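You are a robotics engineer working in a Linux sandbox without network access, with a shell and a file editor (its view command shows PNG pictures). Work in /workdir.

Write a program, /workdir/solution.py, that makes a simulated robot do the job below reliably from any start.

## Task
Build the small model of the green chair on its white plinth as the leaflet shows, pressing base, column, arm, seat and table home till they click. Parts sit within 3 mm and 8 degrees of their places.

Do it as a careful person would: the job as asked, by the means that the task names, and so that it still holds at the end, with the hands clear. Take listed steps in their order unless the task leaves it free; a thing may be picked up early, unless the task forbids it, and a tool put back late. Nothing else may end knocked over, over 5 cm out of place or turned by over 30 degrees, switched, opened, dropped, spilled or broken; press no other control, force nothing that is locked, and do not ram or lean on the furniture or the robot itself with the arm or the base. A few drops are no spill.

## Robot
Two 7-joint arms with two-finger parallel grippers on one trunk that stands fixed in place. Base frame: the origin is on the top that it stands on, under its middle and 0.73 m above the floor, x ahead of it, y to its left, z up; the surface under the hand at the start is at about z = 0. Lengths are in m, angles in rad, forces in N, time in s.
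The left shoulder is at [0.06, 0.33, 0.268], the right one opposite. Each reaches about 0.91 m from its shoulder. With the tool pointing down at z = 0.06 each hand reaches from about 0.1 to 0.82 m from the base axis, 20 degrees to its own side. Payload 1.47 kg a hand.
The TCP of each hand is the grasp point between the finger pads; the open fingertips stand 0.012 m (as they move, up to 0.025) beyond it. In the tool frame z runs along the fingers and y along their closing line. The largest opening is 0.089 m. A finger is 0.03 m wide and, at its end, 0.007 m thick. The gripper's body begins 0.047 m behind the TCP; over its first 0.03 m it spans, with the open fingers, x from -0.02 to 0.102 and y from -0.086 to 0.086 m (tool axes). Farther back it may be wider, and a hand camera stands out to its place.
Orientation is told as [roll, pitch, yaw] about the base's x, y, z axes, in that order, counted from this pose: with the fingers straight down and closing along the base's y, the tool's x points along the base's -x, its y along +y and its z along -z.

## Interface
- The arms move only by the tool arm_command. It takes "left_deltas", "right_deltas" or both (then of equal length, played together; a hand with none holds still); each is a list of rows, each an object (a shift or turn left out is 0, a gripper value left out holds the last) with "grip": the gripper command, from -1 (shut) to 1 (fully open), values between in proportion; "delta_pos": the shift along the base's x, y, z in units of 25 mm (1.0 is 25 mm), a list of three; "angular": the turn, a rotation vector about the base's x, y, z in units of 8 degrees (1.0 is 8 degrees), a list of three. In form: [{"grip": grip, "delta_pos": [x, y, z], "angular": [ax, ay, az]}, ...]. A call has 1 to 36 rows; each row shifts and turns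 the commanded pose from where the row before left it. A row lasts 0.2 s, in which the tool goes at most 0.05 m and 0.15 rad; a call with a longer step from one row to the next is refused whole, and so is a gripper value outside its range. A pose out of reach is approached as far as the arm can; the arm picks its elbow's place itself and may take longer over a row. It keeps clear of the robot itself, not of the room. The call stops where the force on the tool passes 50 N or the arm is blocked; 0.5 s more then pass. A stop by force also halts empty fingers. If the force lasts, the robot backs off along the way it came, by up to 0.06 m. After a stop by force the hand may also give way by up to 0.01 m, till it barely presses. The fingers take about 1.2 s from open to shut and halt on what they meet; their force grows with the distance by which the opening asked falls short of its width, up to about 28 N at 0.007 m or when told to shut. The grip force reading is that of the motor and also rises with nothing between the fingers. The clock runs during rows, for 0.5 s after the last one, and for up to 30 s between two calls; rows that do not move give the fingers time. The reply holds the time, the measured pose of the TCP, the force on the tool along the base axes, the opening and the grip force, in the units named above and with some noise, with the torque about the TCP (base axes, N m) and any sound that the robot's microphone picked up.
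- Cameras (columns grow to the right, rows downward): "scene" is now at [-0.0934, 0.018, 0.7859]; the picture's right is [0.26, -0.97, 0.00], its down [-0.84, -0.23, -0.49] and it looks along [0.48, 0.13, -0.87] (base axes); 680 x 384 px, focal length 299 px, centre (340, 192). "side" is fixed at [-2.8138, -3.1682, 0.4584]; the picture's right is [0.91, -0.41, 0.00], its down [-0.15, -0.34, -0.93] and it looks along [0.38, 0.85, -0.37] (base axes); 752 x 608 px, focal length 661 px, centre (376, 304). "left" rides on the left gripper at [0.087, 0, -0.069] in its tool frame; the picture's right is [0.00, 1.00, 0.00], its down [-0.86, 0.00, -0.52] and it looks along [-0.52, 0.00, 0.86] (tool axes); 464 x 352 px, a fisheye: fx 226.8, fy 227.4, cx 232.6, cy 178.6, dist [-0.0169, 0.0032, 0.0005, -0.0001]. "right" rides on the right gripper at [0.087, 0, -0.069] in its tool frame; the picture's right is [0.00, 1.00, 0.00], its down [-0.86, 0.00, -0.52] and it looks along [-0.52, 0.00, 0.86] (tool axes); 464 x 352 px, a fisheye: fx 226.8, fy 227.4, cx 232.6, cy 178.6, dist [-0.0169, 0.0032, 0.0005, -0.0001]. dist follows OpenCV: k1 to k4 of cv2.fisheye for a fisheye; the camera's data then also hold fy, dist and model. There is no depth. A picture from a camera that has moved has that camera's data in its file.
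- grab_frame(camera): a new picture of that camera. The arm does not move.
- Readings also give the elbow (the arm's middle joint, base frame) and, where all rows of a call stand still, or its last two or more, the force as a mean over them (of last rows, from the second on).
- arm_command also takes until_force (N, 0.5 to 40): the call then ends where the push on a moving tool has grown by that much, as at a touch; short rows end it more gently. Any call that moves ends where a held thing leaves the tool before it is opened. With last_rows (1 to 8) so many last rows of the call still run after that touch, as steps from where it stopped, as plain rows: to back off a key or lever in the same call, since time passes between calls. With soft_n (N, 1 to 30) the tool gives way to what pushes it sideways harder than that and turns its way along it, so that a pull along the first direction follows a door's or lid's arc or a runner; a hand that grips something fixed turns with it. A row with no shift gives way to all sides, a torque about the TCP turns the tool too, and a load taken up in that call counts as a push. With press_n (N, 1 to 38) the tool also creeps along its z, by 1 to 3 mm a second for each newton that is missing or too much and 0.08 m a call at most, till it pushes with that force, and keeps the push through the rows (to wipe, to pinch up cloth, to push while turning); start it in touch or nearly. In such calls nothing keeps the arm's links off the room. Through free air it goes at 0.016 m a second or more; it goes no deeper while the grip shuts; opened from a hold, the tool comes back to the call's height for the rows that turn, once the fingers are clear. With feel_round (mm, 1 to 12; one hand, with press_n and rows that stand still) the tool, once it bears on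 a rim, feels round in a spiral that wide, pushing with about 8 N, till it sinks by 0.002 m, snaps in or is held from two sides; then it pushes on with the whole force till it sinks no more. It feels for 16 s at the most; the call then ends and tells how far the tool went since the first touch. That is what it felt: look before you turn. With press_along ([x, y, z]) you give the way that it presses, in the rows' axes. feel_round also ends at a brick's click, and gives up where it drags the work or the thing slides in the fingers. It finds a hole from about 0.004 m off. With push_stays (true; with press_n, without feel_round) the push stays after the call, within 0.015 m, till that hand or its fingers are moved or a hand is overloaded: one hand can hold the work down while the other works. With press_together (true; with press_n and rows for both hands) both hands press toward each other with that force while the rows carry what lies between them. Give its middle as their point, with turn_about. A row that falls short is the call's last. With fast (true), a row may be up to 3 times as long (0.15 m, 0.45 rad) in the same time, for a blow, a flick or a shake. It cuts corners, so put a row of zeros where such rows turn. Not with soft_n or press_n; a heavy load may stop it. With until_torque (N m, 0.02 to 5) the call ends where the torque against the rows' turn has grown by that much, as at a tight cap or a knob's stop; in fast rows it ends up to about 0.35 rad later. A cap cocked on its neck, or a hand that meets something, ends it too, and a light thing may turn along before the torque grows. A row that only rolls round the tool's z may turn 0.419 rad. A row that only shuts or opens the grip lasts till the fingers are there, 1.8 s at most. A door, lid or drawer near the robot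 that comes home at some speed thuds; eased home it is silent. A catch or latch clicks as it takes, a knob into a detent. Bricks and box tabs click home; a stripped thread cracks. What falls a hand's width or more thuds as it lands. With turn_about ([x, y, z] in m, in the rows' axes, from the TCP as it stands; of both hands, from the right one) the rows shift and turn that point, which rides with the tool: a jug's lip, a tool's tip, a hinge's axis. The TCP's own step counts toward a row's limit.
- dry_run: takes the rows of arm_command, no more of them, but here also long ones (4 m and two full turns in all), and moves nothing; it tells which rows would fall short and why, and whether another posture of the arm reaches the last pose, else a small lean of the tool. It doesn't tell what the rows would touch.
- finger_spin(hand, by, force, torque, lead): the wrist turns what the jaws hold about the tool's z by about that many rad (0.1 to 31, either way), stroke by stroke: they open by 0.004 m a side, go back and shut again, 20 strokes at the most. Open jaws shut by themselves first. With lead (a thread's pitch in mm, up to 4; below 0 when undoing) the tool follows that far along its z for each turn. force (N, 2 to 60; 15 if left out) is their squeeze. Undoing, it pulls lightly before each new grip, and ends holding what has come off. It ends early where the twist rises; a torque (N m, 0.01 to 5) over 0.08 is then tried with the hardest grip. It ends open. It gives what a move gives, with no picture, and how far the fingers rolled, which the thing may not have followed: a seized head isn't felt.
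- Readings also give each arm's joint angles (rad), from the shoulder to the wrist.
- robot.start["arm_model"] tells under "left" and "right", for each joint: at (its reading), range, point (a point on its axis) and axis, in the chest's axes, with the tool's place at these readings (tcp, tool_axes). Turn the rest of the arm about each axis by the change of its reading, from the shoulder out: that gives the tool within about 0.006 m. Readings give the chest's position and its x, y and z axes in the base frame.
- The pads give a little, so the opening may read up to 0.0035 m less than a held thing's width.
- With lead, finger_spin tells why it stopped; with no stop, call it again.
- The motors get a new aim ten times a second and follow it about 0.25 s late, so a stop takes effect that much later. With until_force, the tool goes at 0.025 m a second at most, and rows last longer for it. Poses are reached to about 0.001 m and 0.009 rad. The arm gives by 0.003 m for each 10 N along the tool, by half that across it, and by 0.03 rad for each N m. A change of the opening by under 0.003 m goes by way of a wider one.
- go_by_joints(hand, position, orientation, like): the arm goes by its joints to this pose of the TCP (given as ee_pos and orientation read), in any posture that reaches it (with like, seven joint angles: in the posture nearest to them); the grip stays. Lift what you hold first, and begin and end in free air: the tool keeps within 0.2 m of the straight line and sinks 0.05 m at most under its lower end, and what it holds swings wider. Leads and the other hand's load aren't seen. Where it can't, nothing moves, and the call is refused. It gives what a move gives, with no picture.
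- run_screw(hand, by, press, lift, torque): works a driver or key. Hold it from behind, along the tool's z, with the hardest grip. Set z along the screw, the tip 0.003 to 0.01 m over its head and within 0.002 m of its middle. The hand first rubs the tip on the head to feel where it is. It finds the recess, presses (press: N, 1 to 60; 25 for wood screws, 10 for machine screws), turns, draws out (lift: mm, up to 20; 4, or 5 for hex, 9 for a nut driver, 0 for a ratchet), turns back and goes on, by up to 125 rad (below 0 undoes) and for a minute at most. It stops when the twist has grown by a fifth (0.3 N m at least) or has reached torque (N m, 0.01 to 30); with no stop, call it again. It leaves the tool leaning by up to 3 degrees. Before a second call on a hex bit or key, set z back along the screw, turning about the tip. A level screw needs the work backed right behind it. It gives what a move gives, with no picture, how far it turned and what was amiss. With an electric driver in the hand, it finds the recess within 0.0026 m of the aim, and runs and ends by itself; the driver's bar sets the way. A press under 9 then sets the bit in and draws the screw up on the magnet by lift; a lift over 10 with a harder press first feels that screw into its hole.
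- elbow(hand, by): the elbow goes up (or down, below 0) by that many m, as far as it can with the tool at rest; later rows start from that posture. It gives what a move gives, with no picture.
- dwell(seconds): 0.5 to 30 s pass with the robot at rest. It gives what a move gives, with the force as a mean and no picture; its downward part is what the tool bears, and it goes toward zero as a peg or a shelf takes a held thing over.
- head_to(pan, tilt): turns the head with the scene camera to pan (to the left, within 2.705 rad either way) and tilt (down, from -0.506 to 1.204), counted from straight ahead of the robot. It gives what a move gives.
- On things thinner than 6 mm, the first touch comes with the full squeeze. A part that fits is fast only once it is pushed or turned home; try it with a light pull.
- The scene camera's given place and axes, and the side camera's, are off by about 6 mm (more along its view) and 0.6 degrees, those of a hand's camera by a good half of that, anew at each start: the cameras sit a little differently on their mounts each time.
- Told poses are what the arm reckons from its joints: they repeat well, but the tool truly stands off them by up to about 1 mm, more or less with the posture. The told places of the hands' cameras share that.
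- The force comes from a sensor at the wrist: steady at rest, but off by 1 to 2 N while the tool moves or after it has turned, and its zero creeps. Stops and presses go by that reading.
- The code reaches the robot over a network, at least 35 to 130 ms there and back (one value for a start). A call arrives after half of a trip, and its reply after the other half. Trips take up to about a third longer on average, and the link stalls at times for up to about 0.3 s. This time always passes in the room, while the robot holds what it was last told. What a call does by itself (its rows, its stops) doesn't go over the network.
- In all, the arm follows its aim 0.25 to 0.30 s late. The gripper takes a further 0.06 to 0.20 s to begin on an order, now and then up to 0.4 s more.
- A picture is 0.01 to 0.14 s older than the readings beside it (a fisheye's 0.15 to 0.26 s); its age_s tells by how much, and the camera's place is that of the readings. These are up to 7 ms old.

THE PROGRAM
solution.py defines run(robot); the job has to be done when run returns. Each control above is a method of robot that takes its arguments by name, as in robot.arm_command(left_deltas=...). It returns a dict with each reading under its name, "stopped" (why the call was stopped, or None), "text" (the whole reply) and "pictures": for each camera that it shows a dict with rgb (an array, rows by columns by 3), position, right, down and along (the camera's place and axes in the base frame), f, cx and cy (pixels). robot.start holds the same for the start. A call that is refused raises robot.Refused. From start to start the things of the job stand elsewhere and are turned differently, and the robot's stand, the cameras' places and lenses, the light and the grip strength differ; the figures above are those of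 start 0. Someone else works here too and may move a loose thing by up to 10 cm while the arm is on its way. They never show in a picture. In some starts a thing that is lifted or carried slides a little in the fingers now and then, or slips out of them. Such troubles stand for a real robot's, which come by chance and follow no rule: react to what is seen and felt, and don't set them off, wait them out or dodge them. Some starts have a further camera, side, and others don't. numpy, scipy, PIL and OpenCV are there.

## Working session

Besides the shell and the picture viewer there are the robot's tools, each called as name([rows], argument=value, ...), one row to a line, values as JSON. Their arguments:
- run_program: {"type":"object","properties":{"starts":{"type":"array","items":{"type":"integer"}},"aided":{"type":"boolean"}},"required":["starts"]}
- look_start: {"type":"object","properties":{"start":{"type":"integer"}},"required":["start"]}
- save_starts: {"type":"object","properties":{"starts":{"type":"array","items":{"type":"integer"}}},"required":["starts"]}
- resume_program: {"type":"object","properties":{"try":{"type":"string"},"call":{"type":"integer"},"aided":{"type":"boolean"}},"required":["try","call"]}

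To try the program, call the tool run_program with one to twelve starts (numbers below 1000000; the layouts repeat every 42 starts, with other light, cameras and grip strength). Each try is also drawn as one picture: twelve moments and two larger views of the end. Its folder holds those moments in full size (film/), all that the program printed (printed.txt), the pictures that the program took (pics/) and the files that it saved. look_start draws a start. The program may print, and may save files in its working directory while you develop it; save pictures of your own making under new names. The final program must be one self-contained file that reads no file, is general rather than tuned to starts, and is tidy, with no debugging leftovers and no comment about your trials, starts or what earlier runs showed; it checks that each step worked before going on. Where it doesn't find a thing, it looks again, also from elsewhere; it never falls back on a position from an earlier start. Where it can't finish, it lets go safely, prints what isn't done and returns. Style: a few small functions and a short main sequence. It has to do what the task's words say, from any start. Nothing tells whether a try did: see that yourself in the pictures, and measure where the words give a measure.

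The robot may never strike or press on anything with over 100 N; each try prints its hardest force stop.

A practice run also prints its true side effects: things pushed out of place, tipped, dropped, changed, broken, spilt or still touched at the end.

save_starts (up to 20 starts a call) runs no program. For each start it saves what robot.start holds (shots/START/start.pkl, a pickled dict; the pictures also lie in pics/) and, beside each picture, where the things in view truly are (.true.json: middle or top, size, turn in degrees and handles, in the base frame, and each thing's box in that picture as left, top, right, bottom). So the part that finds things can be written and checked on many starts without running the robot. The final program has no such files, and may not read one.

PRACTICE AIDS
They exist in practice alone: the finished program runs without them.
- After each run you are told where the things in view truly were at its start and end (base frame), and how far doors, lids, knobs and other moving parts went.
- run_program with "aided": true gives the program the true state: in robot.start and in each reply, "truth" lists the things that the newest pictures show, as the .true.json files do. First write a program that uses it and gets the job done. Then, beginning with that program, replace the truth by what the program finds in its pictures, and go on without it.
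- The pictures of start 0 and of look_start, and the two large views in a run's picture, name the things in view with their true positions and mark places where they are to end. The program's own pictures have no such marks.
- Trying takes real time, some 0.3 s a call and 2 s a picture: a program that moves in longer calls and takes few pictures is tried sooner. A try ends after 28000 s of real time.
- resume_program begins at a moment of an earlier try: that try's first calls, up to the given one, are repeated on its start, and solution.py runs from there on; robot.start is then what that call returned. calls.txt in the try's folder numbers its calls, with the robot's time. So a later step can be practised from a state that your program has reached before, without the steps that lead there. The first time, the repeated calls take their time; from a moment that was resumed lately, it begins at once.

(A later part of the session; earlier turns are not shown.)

```bash
cd /workdir && cat src/a_geom.py src/b_shape.py src/c_view.py
```

```text
import collections
import contextlib
import copy
import functools
import itertools

import cv2
import numpy as np
from scipy import ndimage
from scipy.optimize import least_squares
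from scipy.spatial import ConvexHull, cKDTree
from scipy.spatial.distance import cdist
from scipy.spatial.transform import Rotation

MM = 1e-3
DEG = np.pi / 180
X, Y, Z = np.eye(3)
HANDS = ("left", "right")
OTHER = {"left": "right", "right": "left"}
WIDE = 0.089  # the largest opening
SPARE = 0.01  # how much wider than a part the fingers open
LIFT = 0.045
ROUND = 24  # so many turns stand for any turn of a round part
RANDOM = np.random.default_rng(0)


class Failed(Exception):
    """A step did not work out."""


# ---------------------------------------------------------------- poses (4 x 4 matrices)

def shift(*xyz):
    pose = np.eye(4)
    pose[:3, 3] = np.ravel(xyz)
    return pose


def turn(vector):
    pose = np.eye(4)
    pose[:3, :3] = cv2.Rodrigues(np.asarray(vector, float))[0]
    return pose


def inv(pose):
    return np.linalg.inv(pose)


def apply(pose, points):
    return points @ np.swapaxes(pose[..., :3, :3], -1, -2) + pose[..., None, :3, 3]


def norm(vectors):
    return np.sqrt(dot(vectors, vectors))


def unit(vectors):
    return vectors / (norm(vectors)[..., None] + 1e-12)


def dot(a, b):
    return np.einsum("...i,...i", a, b)


def distance(pose, other):
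    return norm((pose - other)[:3, 3])


def rotvec(pose):
    return Rotation.from_matrix(pose[..., :3, :3]).as_rotvec()


def tool_pose(place, along, closing):
    """Tool at a place, with its fingers along one direction and closing along another."""
    pose = shift(place)
    z = unit(np.asarray(along, float))
    y = unit(closing - z * dot(z, np.asarray(closing, float)))
    pose[:3, :3] = np.column_stack([np.cross(y, z), y, z])
    return pose


def behind(tool, way=0.05):
    return tool @ shift(-Z * way)


def above(pose, way=LIFT):
    return shift(Z * way) @ pose


def turns(pose, count):
    return pose @ np.array([turn(Z * k * 2 * np.pi / count) for k in range(count)])


def half_turns(point, axes):
    """About some axes through a point (mm)."""
    return [shift(np.multiply(point, MM)) @ turn(unit(axis) * np.pi) @ shift(np.multiply(point, -MM)) for axis in axes]


def pointing_down(place, yaw, pitch=0.0):
    return shift(place) @ turn(Z * yaw) @ turn(Y * (np.pi + pitch))


# ---------------------------------------------------------------- shapes

def box(x, y, z):
    return np.array(list(itertools.product(x, y, z)), float)


def lathe(profile, at=(0, 0), sides=16):
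    """Solid of revolution about a vertical axis, from (radius, height) pairs."""
    angles = np.arange(sides) * 2 * np.pi / sides
    return np.array([(at[0] + r * np.cos(a), at[1] + r * np.sin(a), z) for r, z in profile for a in angles])


def post(radius, bottom, top, at=(0, 0)):
    return lathe([(radius, bottom), (radius, top)], at)


def rod(start, end, radius):
    frame = tool_pose(start, np.subtract(end, start), np.array([0.3, 0.9, 0.1]))
    return apply(frame, lathe([(radius, 0), (radius, norm(np.subtract(end, start)))], sides=12))


def thinned(points, spacing):
    return points[np.unique(np.round(points / spacing).astype(np.int64) @ [1, 1 << 20, 1 << 40], True)[1]]


def surface_points(hull, spacing):
    points = []
    for corners in hull.points[hull.simplices]:
        n = int(np.ceil(norm(corners - np.roll(corners, 1, 0)).max() / spacing * 1.4))
        u, v = np.triu_indices(n + 1)
        points.append(np.column_stack([u, v - u, n - v]) / n @ corners)
    return np.concatenate(points)


def edge_points(hull, spacing):
    """Rows of (point, edge direction, normal of one face, normal of the other face)."""
    rows = []
    for face, neighbours in enumerate(hull.neighbors):
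        for other in neighbours[neighbours > face]:
            n1, n2 = hull.equations[[face, other], :3]
            a, b = hull.points[list(set(hull.simplices[face]) & set(hull.simplices[other]))]
            n = max(1, round(norm(b - a) / spacing)) if n1 @ n2 < 0.99999 else 0
            rows += [(a + (b - a) * (k + 0.5) / n, b - a, n1, n2) for k in range(n)]
    return np.array(rows)


class Shape:
    """A rigid body of convex pieces (corner lists in mm). `plain` pieces lack the body's colour."""

    def __init__(self, pieces, plain=(), spacing=2.5):
        self.hulls = [ConvexHull(np.asarray(piece) * MM) for piece in [*pieces, *plain]]
        self.coloured, self.spacing = len(pieces), spacing * MM
        self.corners = np.concatenate([hull.points for hull in self.hulls])
        self.middle = (self.corners.min(0) + self.corners.max(0)) / 2
        self.radius = norm(self.corners - self.middle).max()
        self.faces = [np.unique(hull.equations.round(6), axis=0) for hull in self.hulls]
        self.planes, self.starts = np.concatenate(self.faces), np.cumsum([0] + [len(planes) for planes in self.faces[:-1]])

    def points(self):
        faces = [surface_points(hull, self.spacing) for hull in self.hulls]
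        return thinned(np.concatenate([self.corners] + faces), self.spacing)

    def tree(self):
        return cKDTree(self.points)

    def edges(self):
        return np.concatenate([edge_points(hull, self.spacing) for hull in self.hulls[:self.coloured]])

    def distance(self, points):
        """Lower bound of the distance of each point; negative inside."""
        flat = points.reshape(-1, 3).T
        heights = [(planes[:, :3] @ flat + planes[:, 3:]).max(0) for planes in self.faces]
        return np.min(heights, 0).reshape(points.shape[:-1])

    def depth(self, eye, rays, pose=np.eye(4)):
        """Distance along each ray to its first hit; infinite for a miss."""
        eye, rays, depth = (eye - pose[:3, 3]) @ pose[:3, :3], rays @ pose[:3, :3], np.full(len(rays), np.inf)
        near = rays @ (self.middle - eye) > np.emath.sqrt(norm(self.middle - eye) ** 2 - self.radius ** 2).real
        near |= norm(self.middle - eye) < self.radius
        if not near.any():
            return depth
        slope = (self.planes[:, :3] @ rays[near].T + 1e-12).astype(np.float32)
        cross = -(self.planes[:, :3] @ eye + self.planes[:, 3]).astype(np.float32)[:, None] / slope
        enter = np.maximum.reduceat(np.where(slope < 0, cross, -np.inf), self.starts)
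        leave = np.minimum.reduceat(np.where(slope > 0, cross, np.inf), self.starts)
        depth[near] = np.where((enter < leave) & (enter > 0), enter, np.inf).min(0)
        return depth

    def outline(self, eye, pixel):
        """Points of the outline seen from an eye, and the outward direction at each."""
        point, edge, n1, n2 = self.edges.transpose(1, 0, 2)
        rim = dot(point - eye, n1) * dot(point - eye, n2) < 0
        point, out = point[rim], unit(np.cross(edge[rim], point[rim] - eye))
        out *= np.sign(dot(out, (n1 + n2)[rim]))[:, None]
        for step in (0.4, 2.5):
            free = np.isinf(self.depth(eye, unit(point - eye) + out * pixel * step))
            point, out = point[free], out[free]
        return point, out


def fingertip(opening):
    """How far the fingertips stand beyond the TCP."""
    return np.interp(opening, [0, 0.03, 0.06, 0.089], [0.0245, 0.0245, 0.0205, 0.012])


@functools.cache
def gripper_shape(opening_mm):
    """The gripper without the very tips of its fingers, which may come to touch what a part lies on."""
    half, tip = opening_mm / 2, fingertip(opening_mm * MM) / MM - 1.5
    knuckle = np.interp(opening_mm, [0, 30, 89], [-36, -44, -62])
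    finger = [np.r_[box((-15, 15), (half, half + 7), [tip]), box((-15, 15), (half, half + 13), (tip - 42, tip - 12))],
              np.r_[box((-13, 13), (half, half + 13), (tip - 42, -60)),
                    box((-9, 9), [min(half + 50, 87)], (knuckle, knuckle - 15))]]
    body = [box((-33, 33), (-51, 51), (-110, -45)), lathe([(44, -160), (48, -100)], sides=8),
            box((-62, -30), (-20, 20), (-124, -78)),
            [(x, y, z) for x, z in [(71, -77), (88, -64), (101, -64), (112, -85), (92, -100), (35, -128), (35, -108)]
             for y in (-18, 18)]]
    return Shape(finger + [piece * [1, -1, 1] for piece in finger] + body, spacing=8)


def gripper(opening):
    return gripper_shape(round(opening / MM))


# ---------------------------------------------------------------- pictures

CAMERA = tool_pose((0.0866, 0, -0.069), (-0.5175, 0, 0.8557), (-0.8557, 0, -0.5175))
PIXEL = 1 / 227


def looking(eye, target, roll=0.0):
    """The tool's pose that shows a target to its camera, a little to the side away from the fingers."""
    return tool_pose(eye, target - eye, Z) @ turn(Z * roll) @ turn(X * -0.12) @ inv(CAMERA)


def ramp(values, zero, one):
    return np.clip((values - zero) / (one - zero), 0, 1)


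def tones(rgb):
    """How well colours (white balanced, the bench's brightness being 1) match each named tone."""
    light = np.log(rgb + 0.06)
    red, blue, light = light[..., 0] - light[..., 1], light[..., 2] - light[..., 1], light[..., 1]
    warmth = red - blue
    match = {"green": ramp(-blue - 1.9 * np.maximum(red, -0.05), 0.15, 0.45),
             "red": ramp(red - 0.5 * abs(blue), 0.15, 0.4), "blue": ramp(warmth + np.maximum(red, 0) * 3, -0.08, -0.28)}
    rest = 1 - np.maximum.reduce(list(match.values()))
    match["dark"] = rest * ramp(light + 3 * np.maximum(warmth, 0.05), 0.75, -0.15)
    match["black"] = match["dark"] * ramp(light, -0.15, -0.5)
    match["white"] = rest * ramp(warmth, 0.26, 0.12) * ramp(light, -0.3, 0.2)
    match["wood"] = (rest - match["dark"]) * ramp(warmth, 0.14, 0.28)
    match["grey"] = rest - match["wood"]
    match["screen"] = np.maximum(match["blue"], ramp(light, 0.1, -0.4))
    match["oak"] = rest * ramp(warmth + 0.1 * light, 0.32, 0.52)
    return match


def sample(image, pixels):
    flat = np.resize(pixels.astype(np.float32), (pixels.size // 2000 + 1, 1000, 2))
    values = cv2.remap(image, flat, None, cv2.INTER_LINEAR).reshape((-1,) + image.shape[2:])
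    return values[:pixels.size // 2].reshape(pixels.shape[:-1] + image.shape[2:])


class Camera:
    """How a hand's camera sits on its mount, and its colour cast. The open, dark grey pads give a first measure."""

    def __init__(self, picture):
        self.mount, self.white = np.eye(4), np.full(3, np.median(picture["rgb"]), np.float32)
        view = View(picture, self)
        view.told = CAMERA
        pad = box((-15.4, 13.5), (44.9, 53), (-26, 11.5))
        pads = Thing("pads", Shape([pad, pad * [1, -1, 1]]), "dark")
        error = fit(pads, np.eye(4), [view], reaches=(16, 12, 7, 4, 2, 2), doubt=(0.01, 1e-5))
        self.mount = inv(CAMERA) @ inv(error) @ CAMERA
        faces = box(np.arange(-8, 8), (-45, 45), np.arange(-18, 4)) * MM
        self.white = sample(picture["rgb"], view.project(faces)).mean(0) * [2.3, 2.35, 2.3]

    def balanced(self, rgb):
        """A picture without colour cast, in which the bench's brightness is 1."""
        rgb = cv2.GaussianBlur((rgb / self.white).astype(np.float32), (0, 0), 0.6)
        wood = (abs(rgb[..., 0] / (rgb[..., 2] + 0.01) - 1.7) < 0.4) & (rgb[..., 1] > 0.2)
        return rgb / np.percentile(rgb[wood, 1], 60) if wood.mean() > 0.05 else rgb


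class View:
    """A picture of a hand's fisheye camera. `clear` marks where it shows nothing of the robot; `free` is how far."""

    def __init__(self, picture, camera):
        self.camera, self.told = camera, tool_pose(picture["position"], picture["along"], picture["down"])
        self.focal, self.centre = np.array([picture["f"], picture["fy"]]), np.array([picture["cx"], picture["cy"]])
        self.bend = [*picture["dist"][::-1], 1]
        self.grey, self.rgb = cv2.cvtColor(picture["rgb"], cv2.COLOR_RGB2GRAY), camera.balanced(picture["rgb"])
        self.clear = cv2.circle(np.zeros(self.grey.shape, np.float32), self.centre.astype(int), 226, 1, -1)
        self.free = 9 * self.clear

    @property
    def pose(self):
        return self.told @ self.camera.mount

    @property
    def eye(self):
        return self.pose[:3, 3]

    def project(self, points):
        local = apply(inv(self.pose), points)
        radius = np.hypot(local[..., 0], local[..., 1]) + 1e-12
        angle = np.arctan2(radius, local[..., 2])
        scale = angle * np.polyval(self.bend, np.minimum(angle, 1.5) ** 2) / radius
        return local[..., :2] * scale[..., None] * self.focal + self.centre

    def shows(self, points):
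        return sample(self.clear, self.project(np.atleast_2d(points))).mean()

    def rays(self, pixels):
        """Directions in the camera's own frame."""
        flat = (pixels - self.centre) / self.focal
        angle = norm(flat)
        for _ in range(4):
            angle = norm(flat) / np.polyval(self.bend, angle ** 2)
        return np.concatenate([unit(flat) * np.sin(angle)[..., None], np.cos(angle)[..., None]], -1)

    def pixel_rays(self):
        """Directions in the base frame through every other pixel."""
        return self.rays(np.mgrid[:self.grey.shape[1]:2, :self.grey.shape[0]:2].T + 0.5) @ self.pose[:3, :3].T

    def mask_robot(self, grippers, spheres):
        rays, centres = self.pixel_rays(), spheres[:, :3] - self.eye
        rims = np.sqrt(np.maximum(dot(centres, centres) - spheres[:, 3] ** 2, 0)).astype(np.float32)
        free = np.where(rays @ centres.T > rims, rims, 9).min(-1)
        for shape, pose in grippers:
            free *= np.isinf(shape.depth(self.eye, rays.reshape(-1, 3), pose)).reshape(free.shape)
        self.free = self.clear * cv2.erode(free.repeat(2, 0).repeat(2, 1), np.ones((3, 3)), borderValue=0)
        self.clear = (self.free == 9).astype(np.float32)


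def matched_corners(views):
    """Rows of (view, other view) and the two rays of each feature that is seen in both."""
    sift, found, pairs, rays = cv2.SIFT_create(contrastThreshold=0.015, enable_precise_upscale=True), [], [], []
    for view in views:
        keys, codes = sift.detectAndCompute(view.grey, cv2.erode(view.clear.astype(np.uint8), np.ones((9, 9))))
        found.append((view.rays(np.array([key.pt for key in keys])), np.sqrt(codes / codes.sum(1, keepdims=True))))
    for (i, (rays1, codes1)), (j, (rays2, codes2)) in itertools.combinations(enumerate(found), 2):
        unlike = np.sqrt(np.maximum(1 - codes1 @ codes2.T, 0))
        best, (first, second) = unlike.argmin(1), np.sort(unlike)[:, :2].T
        sure = (first < 0.75 * second) & (unlike.argmin(0)[best] == np.arange(len(best)))
        if norm(views[i].eye - views[j].eye) > 0.02:
            pairs += [(i, j)] * sure.sum()
            rays += zip(rays1[sure], rays2[best[sure]])
    return np.array(pairs), np.array(rays)


def calibrate(camera, views):
    """Find how a camera sits on its mount: rays to one feature from two places have to meet."""
    views = [view for view in views if view.camera is camera]
    told, (pairs, rays) = np.array([view.told for view in views]), matched_corners(views)

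    def misses(error):
        poses = (told @ shift(error[:3] * MM) @ turn(error[3:] * PIXEL))[pairs]
        a, b = (poses[..., :3, :3] @ rays[..., None])[..., 0].transpose(1, 0, 2)
        base = poses[:, 0, :3, 3] - poses[:, 1, :3, 3]
        miss = dot(np.cross(base, a), b) / np.hypot(norm(np.cross(base, a)), norm(np.cross(base, b)))
        return np.r_[miss / PIXEL, error * 0.03]

    error = np.zeros(6)
    for scale in (3, 1, 0.3):
        error = least_squares(misses, error, loss="cauchy", f_scale=scale).x
    camera.mount = shift(error[:3] * MM) @ turn(error[3:] * PIXEL)


# ---------------------------------------------------------------- fitting outlines

FREE, LEVEL = (0.02, 0.5), (0.01, 0.01, 1e-6, 1e-6, 1e-6, 0.02)


def outline_errors(thing, pose, view, reach, others):
    """Points of a thing's outline, their outward directions, how far out the picture's edge lies, and how clearly."""
    points, out = thing.shape.outline(apply(inv(pose), view.eye[None])[0], PIXEL)
    points, out = apply(pose, points), out @ pose[:3, :3].T
    pixels, ranges = view.project(points), norm(points - view.eye)
    across = view.project(points + out * PIXEL * ranges[:, None]) - pixels
    shown = sample(view.free, pixels[:, None] + across[:, None] * [[-2], [2]]).min(1, initial=9) > ranges
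    for other in others:
        shown &= other.shape.depth(view.eye, unit(points - view.eye), other.pose) > ranges - 0.004
    steps = np.arange(-reach - 2, reach + 2.1, 0.5)
    colours = sample(view.rgb, pixels[shown, None] + across[shown, None] * steps[:, None])
    tone, inner = tones(colours)[thing.tone], np.arange(3, len(steps) - 3)
    contrast = norm(colours[:, inner + 1] - colours[:, inner - 1])
    fall = np.maximum(tone[:, inner - 3] - tone[:, inner + 3], 0)
    strength = np.minimum(contrast / (norm(colours[:, inner]) + 0.3) * 8, 1.5) * (fall + 0.15 * tone[:, inner - 3])
    before, peak, after = contrast[:, :-2], contrast[:, 1:-1], contrast[:, 2:]
    strength = strength[:, 1:-1] * (peak >= before) * (peak > after)
    offset = steps[4:-4] + 0.25 * (after - before) / np.maximum(2 * peak - before - after, 1e-6)
    best = np.arange(len(tone)), (strength / (1 + (steps[4:-4] / reach) ** 2)).argmax(1)
    return points[shown], out[shown], np.clip(offset[best], -reach, reach), ramp(strength[best], 0.03, 0.35)


def fit(thing, pose, views, others=(), reaches=(7, 5, 3, 2, 2), doubt=FREE, axes=np.eye(3), shake=0):
    """Move a pose till the outline lies on the edges in the pictures. `doubt` (m, rad) is how far it may be off.

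    The search begins `shake` times as far off. Each picture's own place is taken to be a little off too.
    """
    def stepped(step):
        return shift(thing.middle(pose) + step[:3]) @ turn(step[3:]) @ shift(-thing.middle(pose)) @ pose

    axes, doubt = np.kron(np.eye(2), axes), np.repeat(doubt, 6 // len(doubt))
    moved = axes @ RANDOM.normal(0, shake * doubt)
    pose = stepped(moved)
    for reach in reaches:
        middle, stiffness = thing.middle(pose), axes / doubt ** 2 @ axes.T
        pull = -stiffness @ moved
        for view in views:
            points, out, errors, clarity = outline_errors(thing, pose, view, reach, others)
            rates = np.c_[out, np.cross(points - middle, out)] / (PIXEL * norm(points - view.eye))[:, None]
            weights = clarity / (1 + (errors / (0.4 * reach)) ** 2)
            own, sight = rates.T * weights @ rates, unit(middle - view.eye)
            play = np.linalg.inv(np.eye(3) * (0.5 * MM) ** 2 + np.outer(sight, sight) * (6 * MM) ** 2)
            share = np.eye(6) - own[:, :3] @ np.linalg.solve(own[:3, :3] + play, np.eye(3, 6))
            stiffness, pull = stiffness + share @ own, pull + share @ (rates.T * weights @ errors)
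        step = np.linalg.solve(stiffness, pull)
        pose, moved = stepped(step), moved + step
    return pose


def agreement(thing, pose, views, others=()):
    """The share of the outline that lies on edges in the pictures."""
    found = [outline_errors(thing, pose, view, 2, others)[2:] for view in views]
    errors, clarity = np.concatenate(found, axis=1)
    return (clarity * ramp(abs(errors), 2, 0.7)).sum() / (len(errors) + 5)
```

```bash
cd /workdir && cat src/d_arm.py src/e_parts.py
```

```text
# ---------------------------------------------------------------- arm kinematics

# Spheres (x, y, z, radius in mm from the shoulder) round each link of the left arm at zero joint angles.
LINK_SPHERES = [
    [(0, 0, -280, 64), (0, 0, -210, 50), (0, 0, -160, 50), (0, 0, -110, 50), (0, 0, -55, 52), (0, 0, 0, 62)],
    [(0, -50, 0, 52), (0, -85, 0, 52), (0, -90, 55, 48), (0, -80, 110, 52), (0, -40, 115, 52), (0, 0, 125, 58),
     (0, 0, 175, 48)],
    [(0, 0, 220, 50), (20, 0, 260, 52), (52, 0, 293, 54), (52, 40, 293, 46)],
    [(52, 82, 293, 48), (15, 85, 335, 44), (-22, 80, 375, 48), (-25, 40, 380, 46), (-25, 0, 385, 52),
     (-25, 0, 440, 45)],
    [(-25, 0, 490, 44), (-25, 0, 535, 44), (-25, 30, 585, 40), (-25, 42, 635, 44)],
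    [(-25, -10, 635, 43), (-25, -50, 635, 45), (-65, -35, 635, 45), (-101, 0, 630, 52), (-101, 0, 680, 43),
     (-101, 0, 720, 43)]]
MAST = np.array([(-0.01, 0, z, 0.06 if z < 0.13 else 0.04) for z in np.arange(0, 0.75, 0.04)] + [(-0.06, 0, 0.78, 0.11)])
# The angles within which each joint is kept, and about how far it moves the hand for each radian.
USUAL = np.array([(-1.9, 1.9), (-0.8, 9), (-1.9, 1.9), (-9, 9), (-9, 9), (0.15, 9), (-9, 9)])
LEVERS = np.array([0.5, 0.5, 0.4, 0.5, 0.3, 0.3, 0.12])
ARM_GAP, SELF_GAP, ROOM = 0.018, 0.036, 0.015
TRAVEL_GAPS = np.array([0.022, 0.025, 0.035])  # for the arm, the hand and its load


class Arm:
    """Kinematics of one 7-joint arm: spherical shoulder, offset elbow and offset wrist."""

    def __init__(self, model, chest):
        self.axes = unit(np.array(model["axis"]))
        self.points = np.array(model["point"]) + chest
        self.tool = shift(model["tcp"] + chest)
        self.tool[:3, :3] = np.array(model["tool_axes"]).T
        self.limits = np.array(model["range"])
        links = self.links(-np.array(model["at"]))
        self.points = np.array([apply(link, p[None])[0] for link, p in zip(links, self.points)])
        self.axes = np.round([link[:3, :3] @ axis for link, axis in zip(links, self.axes)])
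        self.tool = links[6] @ self.tool
        self.tool[:3, :3] = np.round(self.tool[:3, :3])
        self.link = np.repeat(range(6), [len(spheres) for spheres in LINK_SPHERES])
        self.body = np.concatenate(LINK_SPHERES) * MM * [1, np.sign(self.points[0, 1]), 1, 1]
        self.body[:, :3] += self.points[0]

    def links(self, joints):
        """Displacement of each link from the zero posture, shape (..., 7, 4, 4)."""
        joints = np.asarray(joints)
        links = np.zeros(joints.shape + (4, 4))
        turns = Rotation.from_rotvec((joints[..., None] * self.axes).reshape(-1, 3)).as_matrix()
        links[..., :3, :3] = turns.reshape(joints.shape + (3, 3))
        links[..., :3, 3] = self.points - (links[..., :3, :3] @ self.points[..., None])[..., 0]
        links[..., 3, 3] = 1
        for k in range(1, 7):
            links[..., k, :, :] = links[..., k - 1, :, :] @ links[..., k, :, :]
        return links

    def limited(self, joints, margin=0.12):
        return joints.clip(*(self.limits + [margin, -margin]).T).clip(*USUAL.T)

    def pose(self, joints):
        return self.links(joints)[..., 6, :, :] @ self.tool

    def spheres(self, joints):
        centres = apply(self.links(joints)[..., self.link, :, :], self.body[:, None, :3])[..., 0, :]
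        return np.concatenate([centres, self.body[:, 3:] + 0 * centres[..., :1]], -1)

    def postures(self, pose, margin=0.12):
        """Elbow-up postures that reach a pose, one for each sampled angle of the last joint."""
        shoulder, elbow, wrist, flange = self.points[[0, 3, 5, 6]]
        upper, lower = elbow - shoulder, wrist - elbow
        sign = self.axes.sum(1)
        q7 = np.linspace(*self.limits[6], 701)
        last = pose @ inv(self.tool)
        r6 = last[:3, :3] @ Rotation.from_rotvec(-q7[:, None] * self.axes[6]).as_matrix()
        reach = apply(last, flange[None]) + r6 @ (wrist - flange) - shoulder
        bend = (dot(reach, reach) - upper @ upper - lower @ lower) / (2 * norm(upper) * norm(lower))
        q4 = np.arccos(np.clip(bend, -1, 1)) + np.arctan2(upper[0], upper[2]) - np.arctan2(lower[0], lower[2])
        r4 = Rotation.from_rotvec(q4[:, None] * Y).as_matrix()
        line, aim = unit(upper + r4 @ lower), unit(reach)
        across, axis6 = np.cross(line, Y), r6[:, :, 1]
        side = axis6 - aim * dot(aim, axis6)[:, None]
        cos = -dot(r4[:, :, 2], line) * dot(aim, axis6) / (dot(r4[:, :, 2], across) * norm(side) + 1e-12)
        up = np.cross(aim, unit(side))
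        swivel = cos[:, None] * unit(side) + (np.sqrt(np.clip(1 - cos ** 2, 0, 1)) * np.sign(up[:, 2]))[:, None] * up
        swivel = unit(swivel)
        r3 = np.stack([aim, np.cross(swivel, aim), swivel], 2) @ np.stack([line, 0 * line + Y, across], 1)
        rest = np.swapaxes(r3 @ r4, 1, 2) @ r6
        q5, q6 = np.arctan2(-rest[:, 0, 1], rest[:, 1, 1]), np.arctan2(-rest[:, 2, 0], rest[:, 2, 2])
        found = []
        for s in (1, -1):
            q1, q3 = np.arctan2(s * r3[:, 1, 2], s * r3[:, 0, 2]), np.arctan2(s * r3[:, 2, 1], -s * r3[:, 2, 0])
            q2 = s * np.arccos(np.clip(r3[:, 2, 2], -1, 1))
            joints = np.column_stack([q1, q2, q3, q4, q5, q6, q7 * sign[6]]) * sign
            found.append(joints[(joints == self.limited(joints, margin)).all(1) & (abs(bend) < 1) & (abs(cos) < 1)])
        found = np.concatenate(found)
        return found[np.unique(np.cumsum(norm(np.diff(found, axis=0, prepend=0))) // 0.12, True)[1]]


# ---------------------------------------------------------------- keeping clear

def within(columns, corners, margin):
    """Those points, given as columns, that are in or near the box round some corners."""
    low, high = np.float32([corners.min(0) - margin, corners.max(0) + margin])[..., None]
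    return columns.compress(((columns > low) & (columns < high)).all(0), 1)


class Surroundings:
    """What one arm has to keep clear of: walls (planes), things (points) and robot parts (spheres)."""

    def __init__(self, arm, walls, points, spheres):
        self.arm, self.walls, self.spheres = arm, walls, spheres
        self.points, self.tree = points.T.astype(np.float32, order="C"), cKDTree(thinned(points, 7 * MM), compact_nodes=False)

    def wall_gap(self, points):
        return (points @ self.walls[:, :3].T + self.walls[:, 3]).min(-1)

    def sphere_gap(self, points):
        return (cdist(points.reshape(-1, 3), self.spheres[:, :3]) - self.spheres[:, 3]).min(1).reshape(points.shape[:-1])

    def arm_gap(self, joints):
        """Least clearance of the moving links in each posture."""
        spheres = self.arm.spheres(joints)
        centres, radii = spheres[..., self.arm.link > 0, :3], spheres[..., self.arm.link > 0, 3]
        gap = np.minimum(self.wall_gap(centres), self.tree.query(centres, distance_upper_bound=0.1)[0])
        gap = (np.minimum(np.minimum(gap, centres[..., 2]), self.sphere_gap(centres) - 0.015) - radii).min(-1)
        wrist, base = spheres[..., self.arm.link > 4, None, :], spheres[..., None, self.arm.link < 2, :]
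        own = norm(wrist[..., :3] - base[..., :3]) - wrist[..., 3] - base[..., 3]
        return np.minimum(gap, own.min((-1, -2)) - 0.005)

    def thing_gaps(self, pose, opening, margin=ROOM):
        """How far the points of things near the gripper are from it."""
        shape, local = gripper(opening), inv(pose).astype(np.float32)
        near = local[:3, :3] @ within(self.points, apply(pose, shape.corners), margin) + local[:3, 3:]
        gaps = [(planes[:, :3] @ within(near, hull.points, margin) + planes[:, 3:]).max(0)
                for hull, planes in zip(shape.hulls, shape.faces)]
        return np.concatenate(gaps)

    def hand_gap(self, pose, opening, joints=None, margin=ROOM):
        """Least clearance of the gripper; the robot itself counts as nearer than it is."""
        corners, spheres = apply(pose, gripper(opening).corners), self.spheres
        if joints is not None:
            spheres = np.r_[spheres, self.arm.spheres(joints)[self.arm.link < 5]]
        ranges = gripper(opening).tree.query(apply(inv(pose), spheres[:, :3]), distance_upper_bound=0.17)[0] - spheres[:, 3]
        least = np.where(spheres[:, 2] < 0.2, 0.018, SELF_GAP)
        gap = min(self.wall_gap(corners).min(), corners[:, 2].min(), ((ranges - least) / (SELF_GAP + ROOM - least)).min() * margin)
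        return self.thing_gaps(pose, opening, margin).min(initial=gap) if gap > 0 else gap

    def load_gap(self, points):
        gap = np.minimum(self.tree.query(points, distance_upper_bound=0.04)[0], points[:, 2])
        return min(gap.min(), self.wall_gap(points).min(), self.sphere_gap(points).min())

    def strain(self, joints, gaps):
        """How awkward postures are: the elbow to the side, joints near their limits, links near something."""
        low, high = self.arm.limits.T + [[0.4, 0.4, 0.4, 0.4, 0.4, 2.4, 0.4], [-0.4, -0.4, -0.4, -0.75, -0.4, -0.4, -0.4]]
        return (2 * self.arm.links(joints)[..., 2, 2, 1] ** 2 + 0.1 * joints[..., 2] ** 2 + 0.1 * joints[..., 4] ** 2
                + 600 * np.maximum(0.06 - gaps, 0) ** 2 + 3 * norm(joints - np.clip(joints, low, high)) ** 2)

    def postures(self, pose, opening, near=None, roomy=False):
        """Clear postures for a pose, the most comfortable first; if `roomy`, only those with room to spare."""
        if self.hand_gap(pose, opening) > roomy * ROOM and len(joints := self.arm.postures(pose)):
            gaps = self.arm_gap(joints)
            strain = self.strain(joints, gaps)
            order = np.argsort(strain + (0 if near is None else 0.05 * norm(joints - near) ** 2))
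            usable = (gaps > ARM_GAP + roomy * ROOM) & (strain * roomy < 1.2)
            yield from (q for q in joints[order[usable[order]]][:24:3] if self.hand_gap(pose, opening, q) > roomy * 0.005)

    def like(self, pose, opening, joints):
        """The clear posture for a pose that is much like a given one, if there is one."""
        found = sorted(self.arm.postures(pose, 0.05), key=lambda q: norm(q - joints))[:4]
        yield from itertools.islice((q for q in found if norm(q - joints) < 0.8 and self.arm_gap(q) > 0.7 * ARM_GAP
                                     and self.hand_gap(pose, opening, q) > 0), 1)

    def slack(self, joints, opening, load):
        """Clearances of arm, hand and load, up to what travelling needs."""
        pose = self.arm.pose(joints)
        gaps = [self.arm_gap(joints), self.hand_gap(pose, opening, joints, TRAVEL_GAPS[1]),
                self.load_gap(apply(pose, load)) if len(load) else 1]
        return np.minimum(gaps, TRAVEL_GAPS)

    def route(self, start, goal, opening, load):
        """Postures that lead from start to goal through free air. Ways branch out from either end till two meet."""
        slack = functools.cache(lambda *joints: self.slack(np.array(joints), opening, load))

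        def free(a, b):
            """Only near its ends may a stretch be as tight as those are."""
            length = norm((a - b) * LEVERS)
            shares = RANDOM.permutation(np.linspace(0, 1, int(length / 0.012) + 3))[:, None]
            steps = a + (b - a) * shares
            near_a, near_b = (slack(*end) + 0.04 * ramp(way * length, 0.04, 0.25) for end, way in ((a, shares), (b, 1 - shares)))
            needs = np.minimum(np.minimum(near_a, near_b), TRAVEL_GAPS) - 2 * MM
            return (self.arm_gap(steps) >= needs[:, 0]).all() and all((slack(*q) >= need).all() for q, need in zip(steps, needs))

        ways, others, way = [], [[goal]], [start]
        for _ in range(600):
            if len(way) == 1 or (slack(*way[-1]) >= np.minimum(slack(*way[-2]), 0.7 * TRAVEL_GAPS)).all() and free(*way[-2:]):
                other = min(others, key=lambda other: norm((other[-1] - way[-1]) * LEVERS))
                if free(way[-1], other[-1]):
                    return shortened(way + other[::-1] if way[0] is start else other + way[::-1], free)
                ways.append(way)
            if len(ways) > len(others) or RANDOM.random() < 0.3:
                ways, others = others, ways
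            way = ways[RANDOM.integers(len(ways))]
            way = way + [self.stopover(way[-1], others[-1][-1])]
        return None

    def stopover(self, joints, toward):
        """A random posture, either with the hand drawn back and raised, or on the way toward another."""
        size = RANDOM.random()
        step = RANDOM.uniform((-0.1, -0.1, 0), (0.1, 0.1, 0.35)) * size
        if RANDOM.random() < 0.5 and len(found := self.arm.postures(shift(step) @ behind(self.arm.pose(joints), 0.1 * size))):
            return found[norm((found - joints) * LEVERS).argmin()]
        return self.arm.limited(joints + ((toward - joints) * RANDOM.random(7) + RANDOM.normal(0, 0.3, 7)) * size)


def shortened(way, free):
    """The stops after the first on a way, without those that can be skipped."""
    far = next((k for k in range(len(way) - 1, 1, -1) if free(way[0], way[k])), 1)
    return [way[far]] + shortened(way[far:], free) if len(way) > 1 else []


# ---------------------------------------------------------------- the kit (mm, each part as it stands when built in)

CUPS = [(80 * np.cos(k * 72 * DEG), 80 * np.sin(k * 72 * DEG)) for k in range(5)]
SWING = np.array([-0.8, 0.6, 0])
BOARD = 12
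HOLDER = (-103.9, -4.9)
# Rows across the seat's shell, front edge first: x, z, half width, and how far its sides bend away in x and z.
SEAT_ROWS = np.array([
    (-69.6, 9.4, 47.7, 1.2, 2.2), (-64.4, 13.2, 55.5, 0.5, 1.5), (-56.2, 15.4, 60.1, -0.2, 1.8),
    (-29.5, 14, 59.9, -3.6, 5.1), (6.1, 11.2, 59.2, -6.3, 8.3), (34.8, 12.1, 57.9, -9, 9.9),
    (50.2, 17.5, 56.4, -12.3, 9.3), (60.3, 31.4, 52.6, -14.9, 8.5), (63.5, 50.3, 53.8, -14.3, 6.4),
    (69.1, 77.1, 55.3, -10.6, 3.2), (74.3, 106.3, 53.5, -6, 0.3), (76.8, 114.2, 51.7, -5.5, 0.1),
    (80, 119.3, 46, -4.9, -0.3)])


def seat_point(row, side):
    x, z, width, dx, dz = (np.interp(row, range(len(SEAT_ROWS)), column) for column in SEAT_ROWS.T)
    return np.array([x + side ** 2 * dx, side * width, z + side ** 2 * dz])


def seat_normal(row, side):
    return unit(np.cross(seat_point(row + 0.5, side) - seat_point(row - 0.5, side),
                         seat_point(row, side + 0.1) - seat_point(row, side - 0.1)))


def seat_shape():
    patches = [[seat_point(r, s) + seat_normal(r, s) * skin
                for r in (row, row + 1) for s in (side, side + 1 / 3) for skin in (-1.3, 1.3)]
               for row in range(len(SEAT_ROWS) - 1) for side in np.arange(-3, 3) / 3]
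    return Shape(patches, [box((-7.5, 7.5), (-7.5, 7.5), (0, 8)), box((-28, 32), (-24, 24), (7, 9))], 4)


def star_shape():
    leg = np.r_[box([9], (-3.5, 3.5), (19, 33.4)), box([80], (-3.5, 3.5), (2, 8.6))]
    legs = [apply(turn(Z * k * 72 * DEG), leg) for k in range(5)]
    return Shape([post(11.4, 13, 44), post(7, 0, 13)] + legs + [post(5.7, 0, 10.3, cup) for cup in CUPS])


def arm_shape():
    path = [SWING * out + Z * up for out, up in [(8, 4.2), (90, 4.2), (97.1, 7.1), (100, 14.2), (100, 68)]]
    return Shape([box((-8, 8), (-8, 8), (0, 8)), post(5.8, 67.5, 81, SWING * 100)]
                 + [rod(a, b, 3.3) for a, b in zip(path, path[1:])], [post(3, 81, 89, SWING * 100)])


def table_shape():
    plate = np.concatenate([post(5, 8.5, 15, (x, y)) for x in (-85.5, 5) for y in (-117, 10)])
    return Shape([plate, post(13, -1, 15, HOLDER), box((-6.5, 6.5), (-6.5, 6.5), (0, 10))])


def plinth_shape():
    fittings = [post(12, 16, 20.5, cup) for cup in CUPS] + [post(3, 16, 40), box((-105, -93), (-35, 35), (16, 23.5))]
    return Shape([box((-111, 101), (-109, 109), (15.5, 16))], [box((-111, 101), (-109, 109), (0, 15.5))] + fittings, 4)


def holder_shapes():
    board = Shape([box((-142, 142), (-100, 100), (0, 12))],
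                  [box((38, 100), (-32, 9), (12, 25)), box((-47, -27), (60, 80), (12, 26)), post(4, 12, 28, (-42, -72))], 4)
    rails = [box((-28, 49), (y - 4, y + 4), (12, 28)) for y in (-15, -100)]
    slots = [box((x - 7, x + 7), (47, 117), (12, 20)) for x in (-46, 2)]
    rings = [post(12, 12, 15, (0, 45 * k)) for k in range(-2, 3)]
    return [board, Shape([box((-22, 22), (-110, 110), (0, 12))], rings, 4),
            Shape([box((-62, 62), (-127, 127), (0, 12))], rails + slots, 4)]


class Thing:
    """Something on the bench, with the tone that tells it from the rest. Its pose is None till it is found."""

    def __init__(self, name, shape, tone, pose=None):
        self.name, self.shape, self.tone, self.pose = name, shape, tone, pose

    def points(self):
        return apply(self.pose, self.shape.points)

    def distance(self, points):
        return self.shape.distance(apply(inv(self.pose), points))

    def middle(self, pose=None):
        return apply(self.pose if pose is None else pose, self.shape.middle[None])[0]


class Part(Thing):
    """A loose part of the model.

    `rests` are the sides that it may be set down on, `folds` is in how many ways it fits when turned about its
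    axis, and `looks` is in how many it looks the same. `depth` (mm) is how far it slides into its place.
    `twins` are turns after which it could be mistaken for itself.
    """

    def __init__(self, name, shape, tone, grasps, rests=(-Z,), folds=1, looks=None, depth=9, clicks=False, twins=()):
        super().__init__(name, shape, tone)
        self.twins = twins
        self.rests, self.folds, self.looks, self.depth, self.clicks = rests, folds, looks or folds, depth * MM, clicks
        self.grasps = list(grasps)
        self.parent, self.target, self.sure, self.failures, self.misses = None, np.eye(4), 0, 0, []

    @functools.cache
    def allows(self, index):
        """Whether the part's own shape leaves room for one of its grasps."""
        grasp = self.grasps[index]
        return gripper(grasp.width + 4 * MM).distance(apply(inv(grasp.first), self.shape.points)).min() > 0

    def guesses(self, count):
        """Upright or on any face of its hull, turned any way."""
        hull = ConvexHull(self.shape.corners)
        sides = np.diff(hull.points[hull.simplices], axis=1)
        areas = norm(np.cross(sides[:, 0], sides[:, 1]))
        down = hull.equations[RANDOM.choice(len(areas), count, p=areas / areas.sum()), :3]
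        tilts = unit(np.cross(down + 1e-6 * X, -Z)) * np.arccos(-down[:, 2:]) * (RANDOM.random((count, 1)) < 0.6)
        return Rotation.from_rotvec(RANDOM.uniform(-np.pi, np.pi, (count, 1)) * Z) * Rotation.from_rotvec(tilts)

    def resting(self, down):
        """The pose, about the origin, in which it comes to rest when it is set on one of its sides."""
        centre, faces = self.shape.points.mean(0), ConvexHull(self.shape.corners).equations
        for _ in range(9 * (self.looks < ROUND)):
            down = faces[np.argmin(faces[:, :3] @ down / (faces[:, :3] @ centre + faces[:, 3])), :3]
        pose = turn(unit(np.cross(down + 1e-6 * X, -Z)) * np.arccos(-down[2])) @ shift(-centre)
        return shift(-Z * apply(pose, self.shape.corners)[:, 2].min()) @ pose


# A `firm` grasp bears the press into place; a `propped` one is lowered till the pads' edges rest on the part.
# `first` is the tool's pose on the part till the fingers shut, and `pose` is that once it hangs between them.
Grasp = collections.namedtuple("Grasp", "first pose width cost firm propped")


def pinches(point, along, closing, width, leans, depths, sides=(0,), rolls=(0,), cost=0.0, firm=True, propped=False):
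    """Grasps (mm, degrees) whose pads meet a point at some depth from their tips and some way to their side.

    The hand is first rolled about the direction `along`, then leaned away from it.
    """
    for roll, lean in itertools.product(rolls, leans):
        pose = tool_pose(np.multiply(point, MM), along, closing) @ turn(Z * roll * DEG) @ turn(Y * lean * DEG)
        for depth, side in itertools.product(depths, sides):
            tool = pose @ shift(-side * MM, 0, depth * MM - fingertip(width * MM))
            for flip in (1, -1):
                risk = cost + (side / 13) ** 2 + 0.15 * abs(depth - depths[0])
                yield Grasp(*[tool * [flip, flip, 1, 1]] * 2, width * MM, risk, firm, propped)


def fan(most, step=15, middle=0):
    return range(middle - most, middle + most + (most < 180), step)


def card(name, tone, thickness, length, height, folds):
    grasps = [*pinches((0, 0, height - 7), -Z, X, thickness, fan(45), (8,)),
              *pinches((0, 0, height - 5), -Z, Y, length, fan(180, 10), (2, 0.5), (-10, 0, 10), cost=1)]
    shape = Shape([box((-thickness / 2, thickness / 2), (-length / 2, length / 2), (0, height))])
    return Part(name, shape, tone, grasps, (X, -X), folds)


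def castor():
    hood = lathe([(3.8, 0.2), (6.4, 3), (8.1, 7), (8.1, 8.7), (7.3, 12), (5.9, 15)])
    grasps = [*pinches((0, 0, 9), -Z, Y, 16.7, range(0, 190, 10), (2.5, 0.5), (-11, -7, 0, 7, 11)),
              *pinches((0, 0, 12), -Z, Y, 16.7, range(0, 80, 10), (2.5, 1), (-12, -7, 7, 12), cost=0.7),
              *pinches((0, 0, 19), -Z, Y, 4.4, range(0, 80, 10), (2,), (-12, -7, 0, 7, 12), cost=0.7),
              *pinches((0, 0, 10), X, Z, 22, fan(45), (2,), (-11, 0, 11), fan(75), cost=2, firm=False)]
    return Part("castor", Shape([hood], [post(2.2, 0, 21.7)], 1.5), "black", grasps, (-Z, unit(0.45 * X - Z), X), ROUND, depth=6)


def star_base():
    grasps = list(pinches((0, 0, 40), -Z, Y, 22.7, fan(45), (5,), rolls=fan(12, 12)))
    grasps += pinches((55, 0, 12), -Z, Y, 7, fan(180), (6, 3), cost=1.5)
    return Part("star base", star_shape(), "dark", grasps, folds=5, clicks=True)


def column():
    shape = Shape([post(6, 0, 46)], [post(4, 46, 60), post(7, 60, 63), box((-3.5, 3.5), (-3.5, 3.5), (63, 79))])
    grasps = [*pinches((0, 0, 73), -Z, Y, 7.2, range(0, 100, 10), (6, 3, 1), (-11, -7, 0, 7, 11)),
              *pinches((0, 0, 25), X, Y, 12.2, fan(45), (3,), (-11, 0, 11), cost=1, firm=False),
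              *pinches((0, 0, 39.5), X, Z, 79, fan(45), (2,), (-11, 0, 11), cost=2, firm=False)]
    return Part("column", shape, "dark", grasps, (X,), folds=4, looks=ROUND, depth=27, clicks=True, twins=half_turns(23 * Z, [X]))


def swing_arm():
    grasps = list(pinches(SWING * 30 + Z * 4.2, SWING, Z, 6.8, fan(40, 10, 90), (3, 1.5), (-8, 0, 8), fan(180)))
    for out, up, axis, width in [(15, 4.2, SWING, 8), (65, 4.2, SWING, 6.8), (100, 42, Z, 6.8), (100, 74, Z, 11.6)]:
        grasps += pinches(SWING * out + Z * up, axis, np.cross(Z, SWING), width, fan(90, 15, 90), (width / 2, 1.5), (-9, 0, 9),
                          fan(180), cost=0.5, firm=False)
    twins = half_turns(SWING * 47 + Z * 42, [Z, SWING]) + half_turns(SWING * 100 + Z * 4.2, [Z - SWING])
    return Part("swing arm", arm_shape(), "dark", grasps, depth=18, clicks=True, twins=twins + [a @ twins[2] for a in twins[:2]])


def seat():
    back = turn(Y * 17.7 * DEG)[:3]
    grasps = [*pinches((74.2, 0, 108), -back[:, 2], back[:, 0], 5, fan(45), (16, 10, 4)),
              *pinches((-62, 0, 13), X + 0.35 * Z, Z, 5, fan(30), (10,), cost=1.5, firm=False)]
    for row, side in itertools.product((3, 4.4, 8.5, 9.5), (-0.85, 0.85)):
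        inward = seat_point(row, 0.8 * side) - seat_point(row, 1.2 * side)
        grasps += pinches(seat_point(row, side), inward, seat_normal(row, side), 5, fan(45), (8,), cost=1.5, firm=False)
    slants = [shift(Z * 0.016) @ turn(X * angle * DEG) @ shift(Z * -0.016) for angle in (-28, 28)]
    grasps += [Grasp(grasp.pose @ slant, grasp.pose, 0.012, grasp.cost + 2, False, False) for grasp in grasps for slant in slants]
    return Part("seat", seat_shape(), "green", grasps, clicks=True, twins=half_turns((52, 0, 12), [Z - 0.77 * X]))


def table():
    grasps = [*pinches((-90, HOLDER[1], 16.5), -Z - X, Y, 26.3, [0], [22], [-16.5], cost=-1.5, propped=True),
              *pinches((*HOLDER, 10), -Z, Y, 26.3, fan(180, 10), (7, 4, 2), (-10, -5, 5, 10), fan(30, 10), firm=False)]
    return Part("table", table_shape(), "dark", grasps, clicks=True, twins=half_turns((-40, -53.5, 12), [X, Y, Z]))


def bottle():
    shape = Shape([lathe([(8.1, 0), (9.1, 1.5), (9.1, 26.7), (4.1, 36.8)])], [post(3.8, 36.8, 45)])
    grasps = [*pinches((0, 0, 22), -Z, Y, 18.4, range(0, 130, 10), (6, 3), (-11, -7, 0, 7, 11)),
              *pinches((0, 0, 6), -Z, Y, 18.4, fan(30, 15, 90), (5,), (-11, 0, 11), cost=1, firm=False),
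              *pinches((0, 0, 22.5), X, Z, 45, fan(45), (5, 2), (-11, 0, 11), cost=1, firm=False)]
    return Part("bottle", shape, "blue", grasps, (-Z, X), ROUND, depth=14, twins=half_turns(17 * Z, [X]))


def kit():
    return [seat(), table(), star_base(), card("sign", "red", 3.6, 60, 30, 2), card("tablet", "grey", 4, 53, 35, 1),
            bottle(), swing_arm(), column(), *[castor() for _ in CUPS]]


def fixtures():
    leaflet = Shape([[(x, y, 2 * x) for x in (0, 25) for y in (-210, 210)] + [(25, 0, 0)]],
                    [[(x, y, z) for x, z in [(0, 0), (135, 266), (195, 0)] for y in (-210, 210)]], 10)
    return [Thing("leaflet", leaflet, "white"),
            *[Thing(name, shape, "oak") for name, shape in zip(("parts board", "strip", "table rest"), holder_shapes())]]


SCREEN = Thing("screen", Shape([box((1.9, 2), (-24, 24), (3, 32))]), "screen")
# Points that tell which way round a part lies: on the lettering, the screen, the cup and the chrome end.
MARKS = {"sign": box((-1.8, 1.8), range(-18, 19, 3), [19]), "tablet": box([2], range(-18, 19, 3), [19]),
         "table": post(7, -1, 15, HOLDER), "column": lathe([(3, z) for z in range(56, 78, 4)], sides=6)}
# The sockets and slots that the holders have for parts: the holder, and the place on it.
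SOCKETS = {"column": ("parts board", (-37, 70, 12)), "sign": ("table rest", (-46, 82, 12)),
           "tablet": ("table rest", (2, 82, 12))}
# The leaflet's steps: the part, what it goes on, and the place on that.
STEPS = [("sign", "plinth", (-99.2, 0, 15.5)), *[("castor", "plinth", (*cup, 16)) for cup in CUPS],
         ("star base", "plinth", (0, 0, 31)), ("column", "star base", (0, 0, 18.3)),
         ("swing arm", "column", (0, 0, 62)), ("seat", "swing arm", (0, 0, 8.7)), ("table", "swing arm", (-79.3, 60.6, 80.5)),
         ("tablet", "table", (-82.2, -67.5, 10)), ("bottle", "table", (*HOLDER, 1.5))]
```

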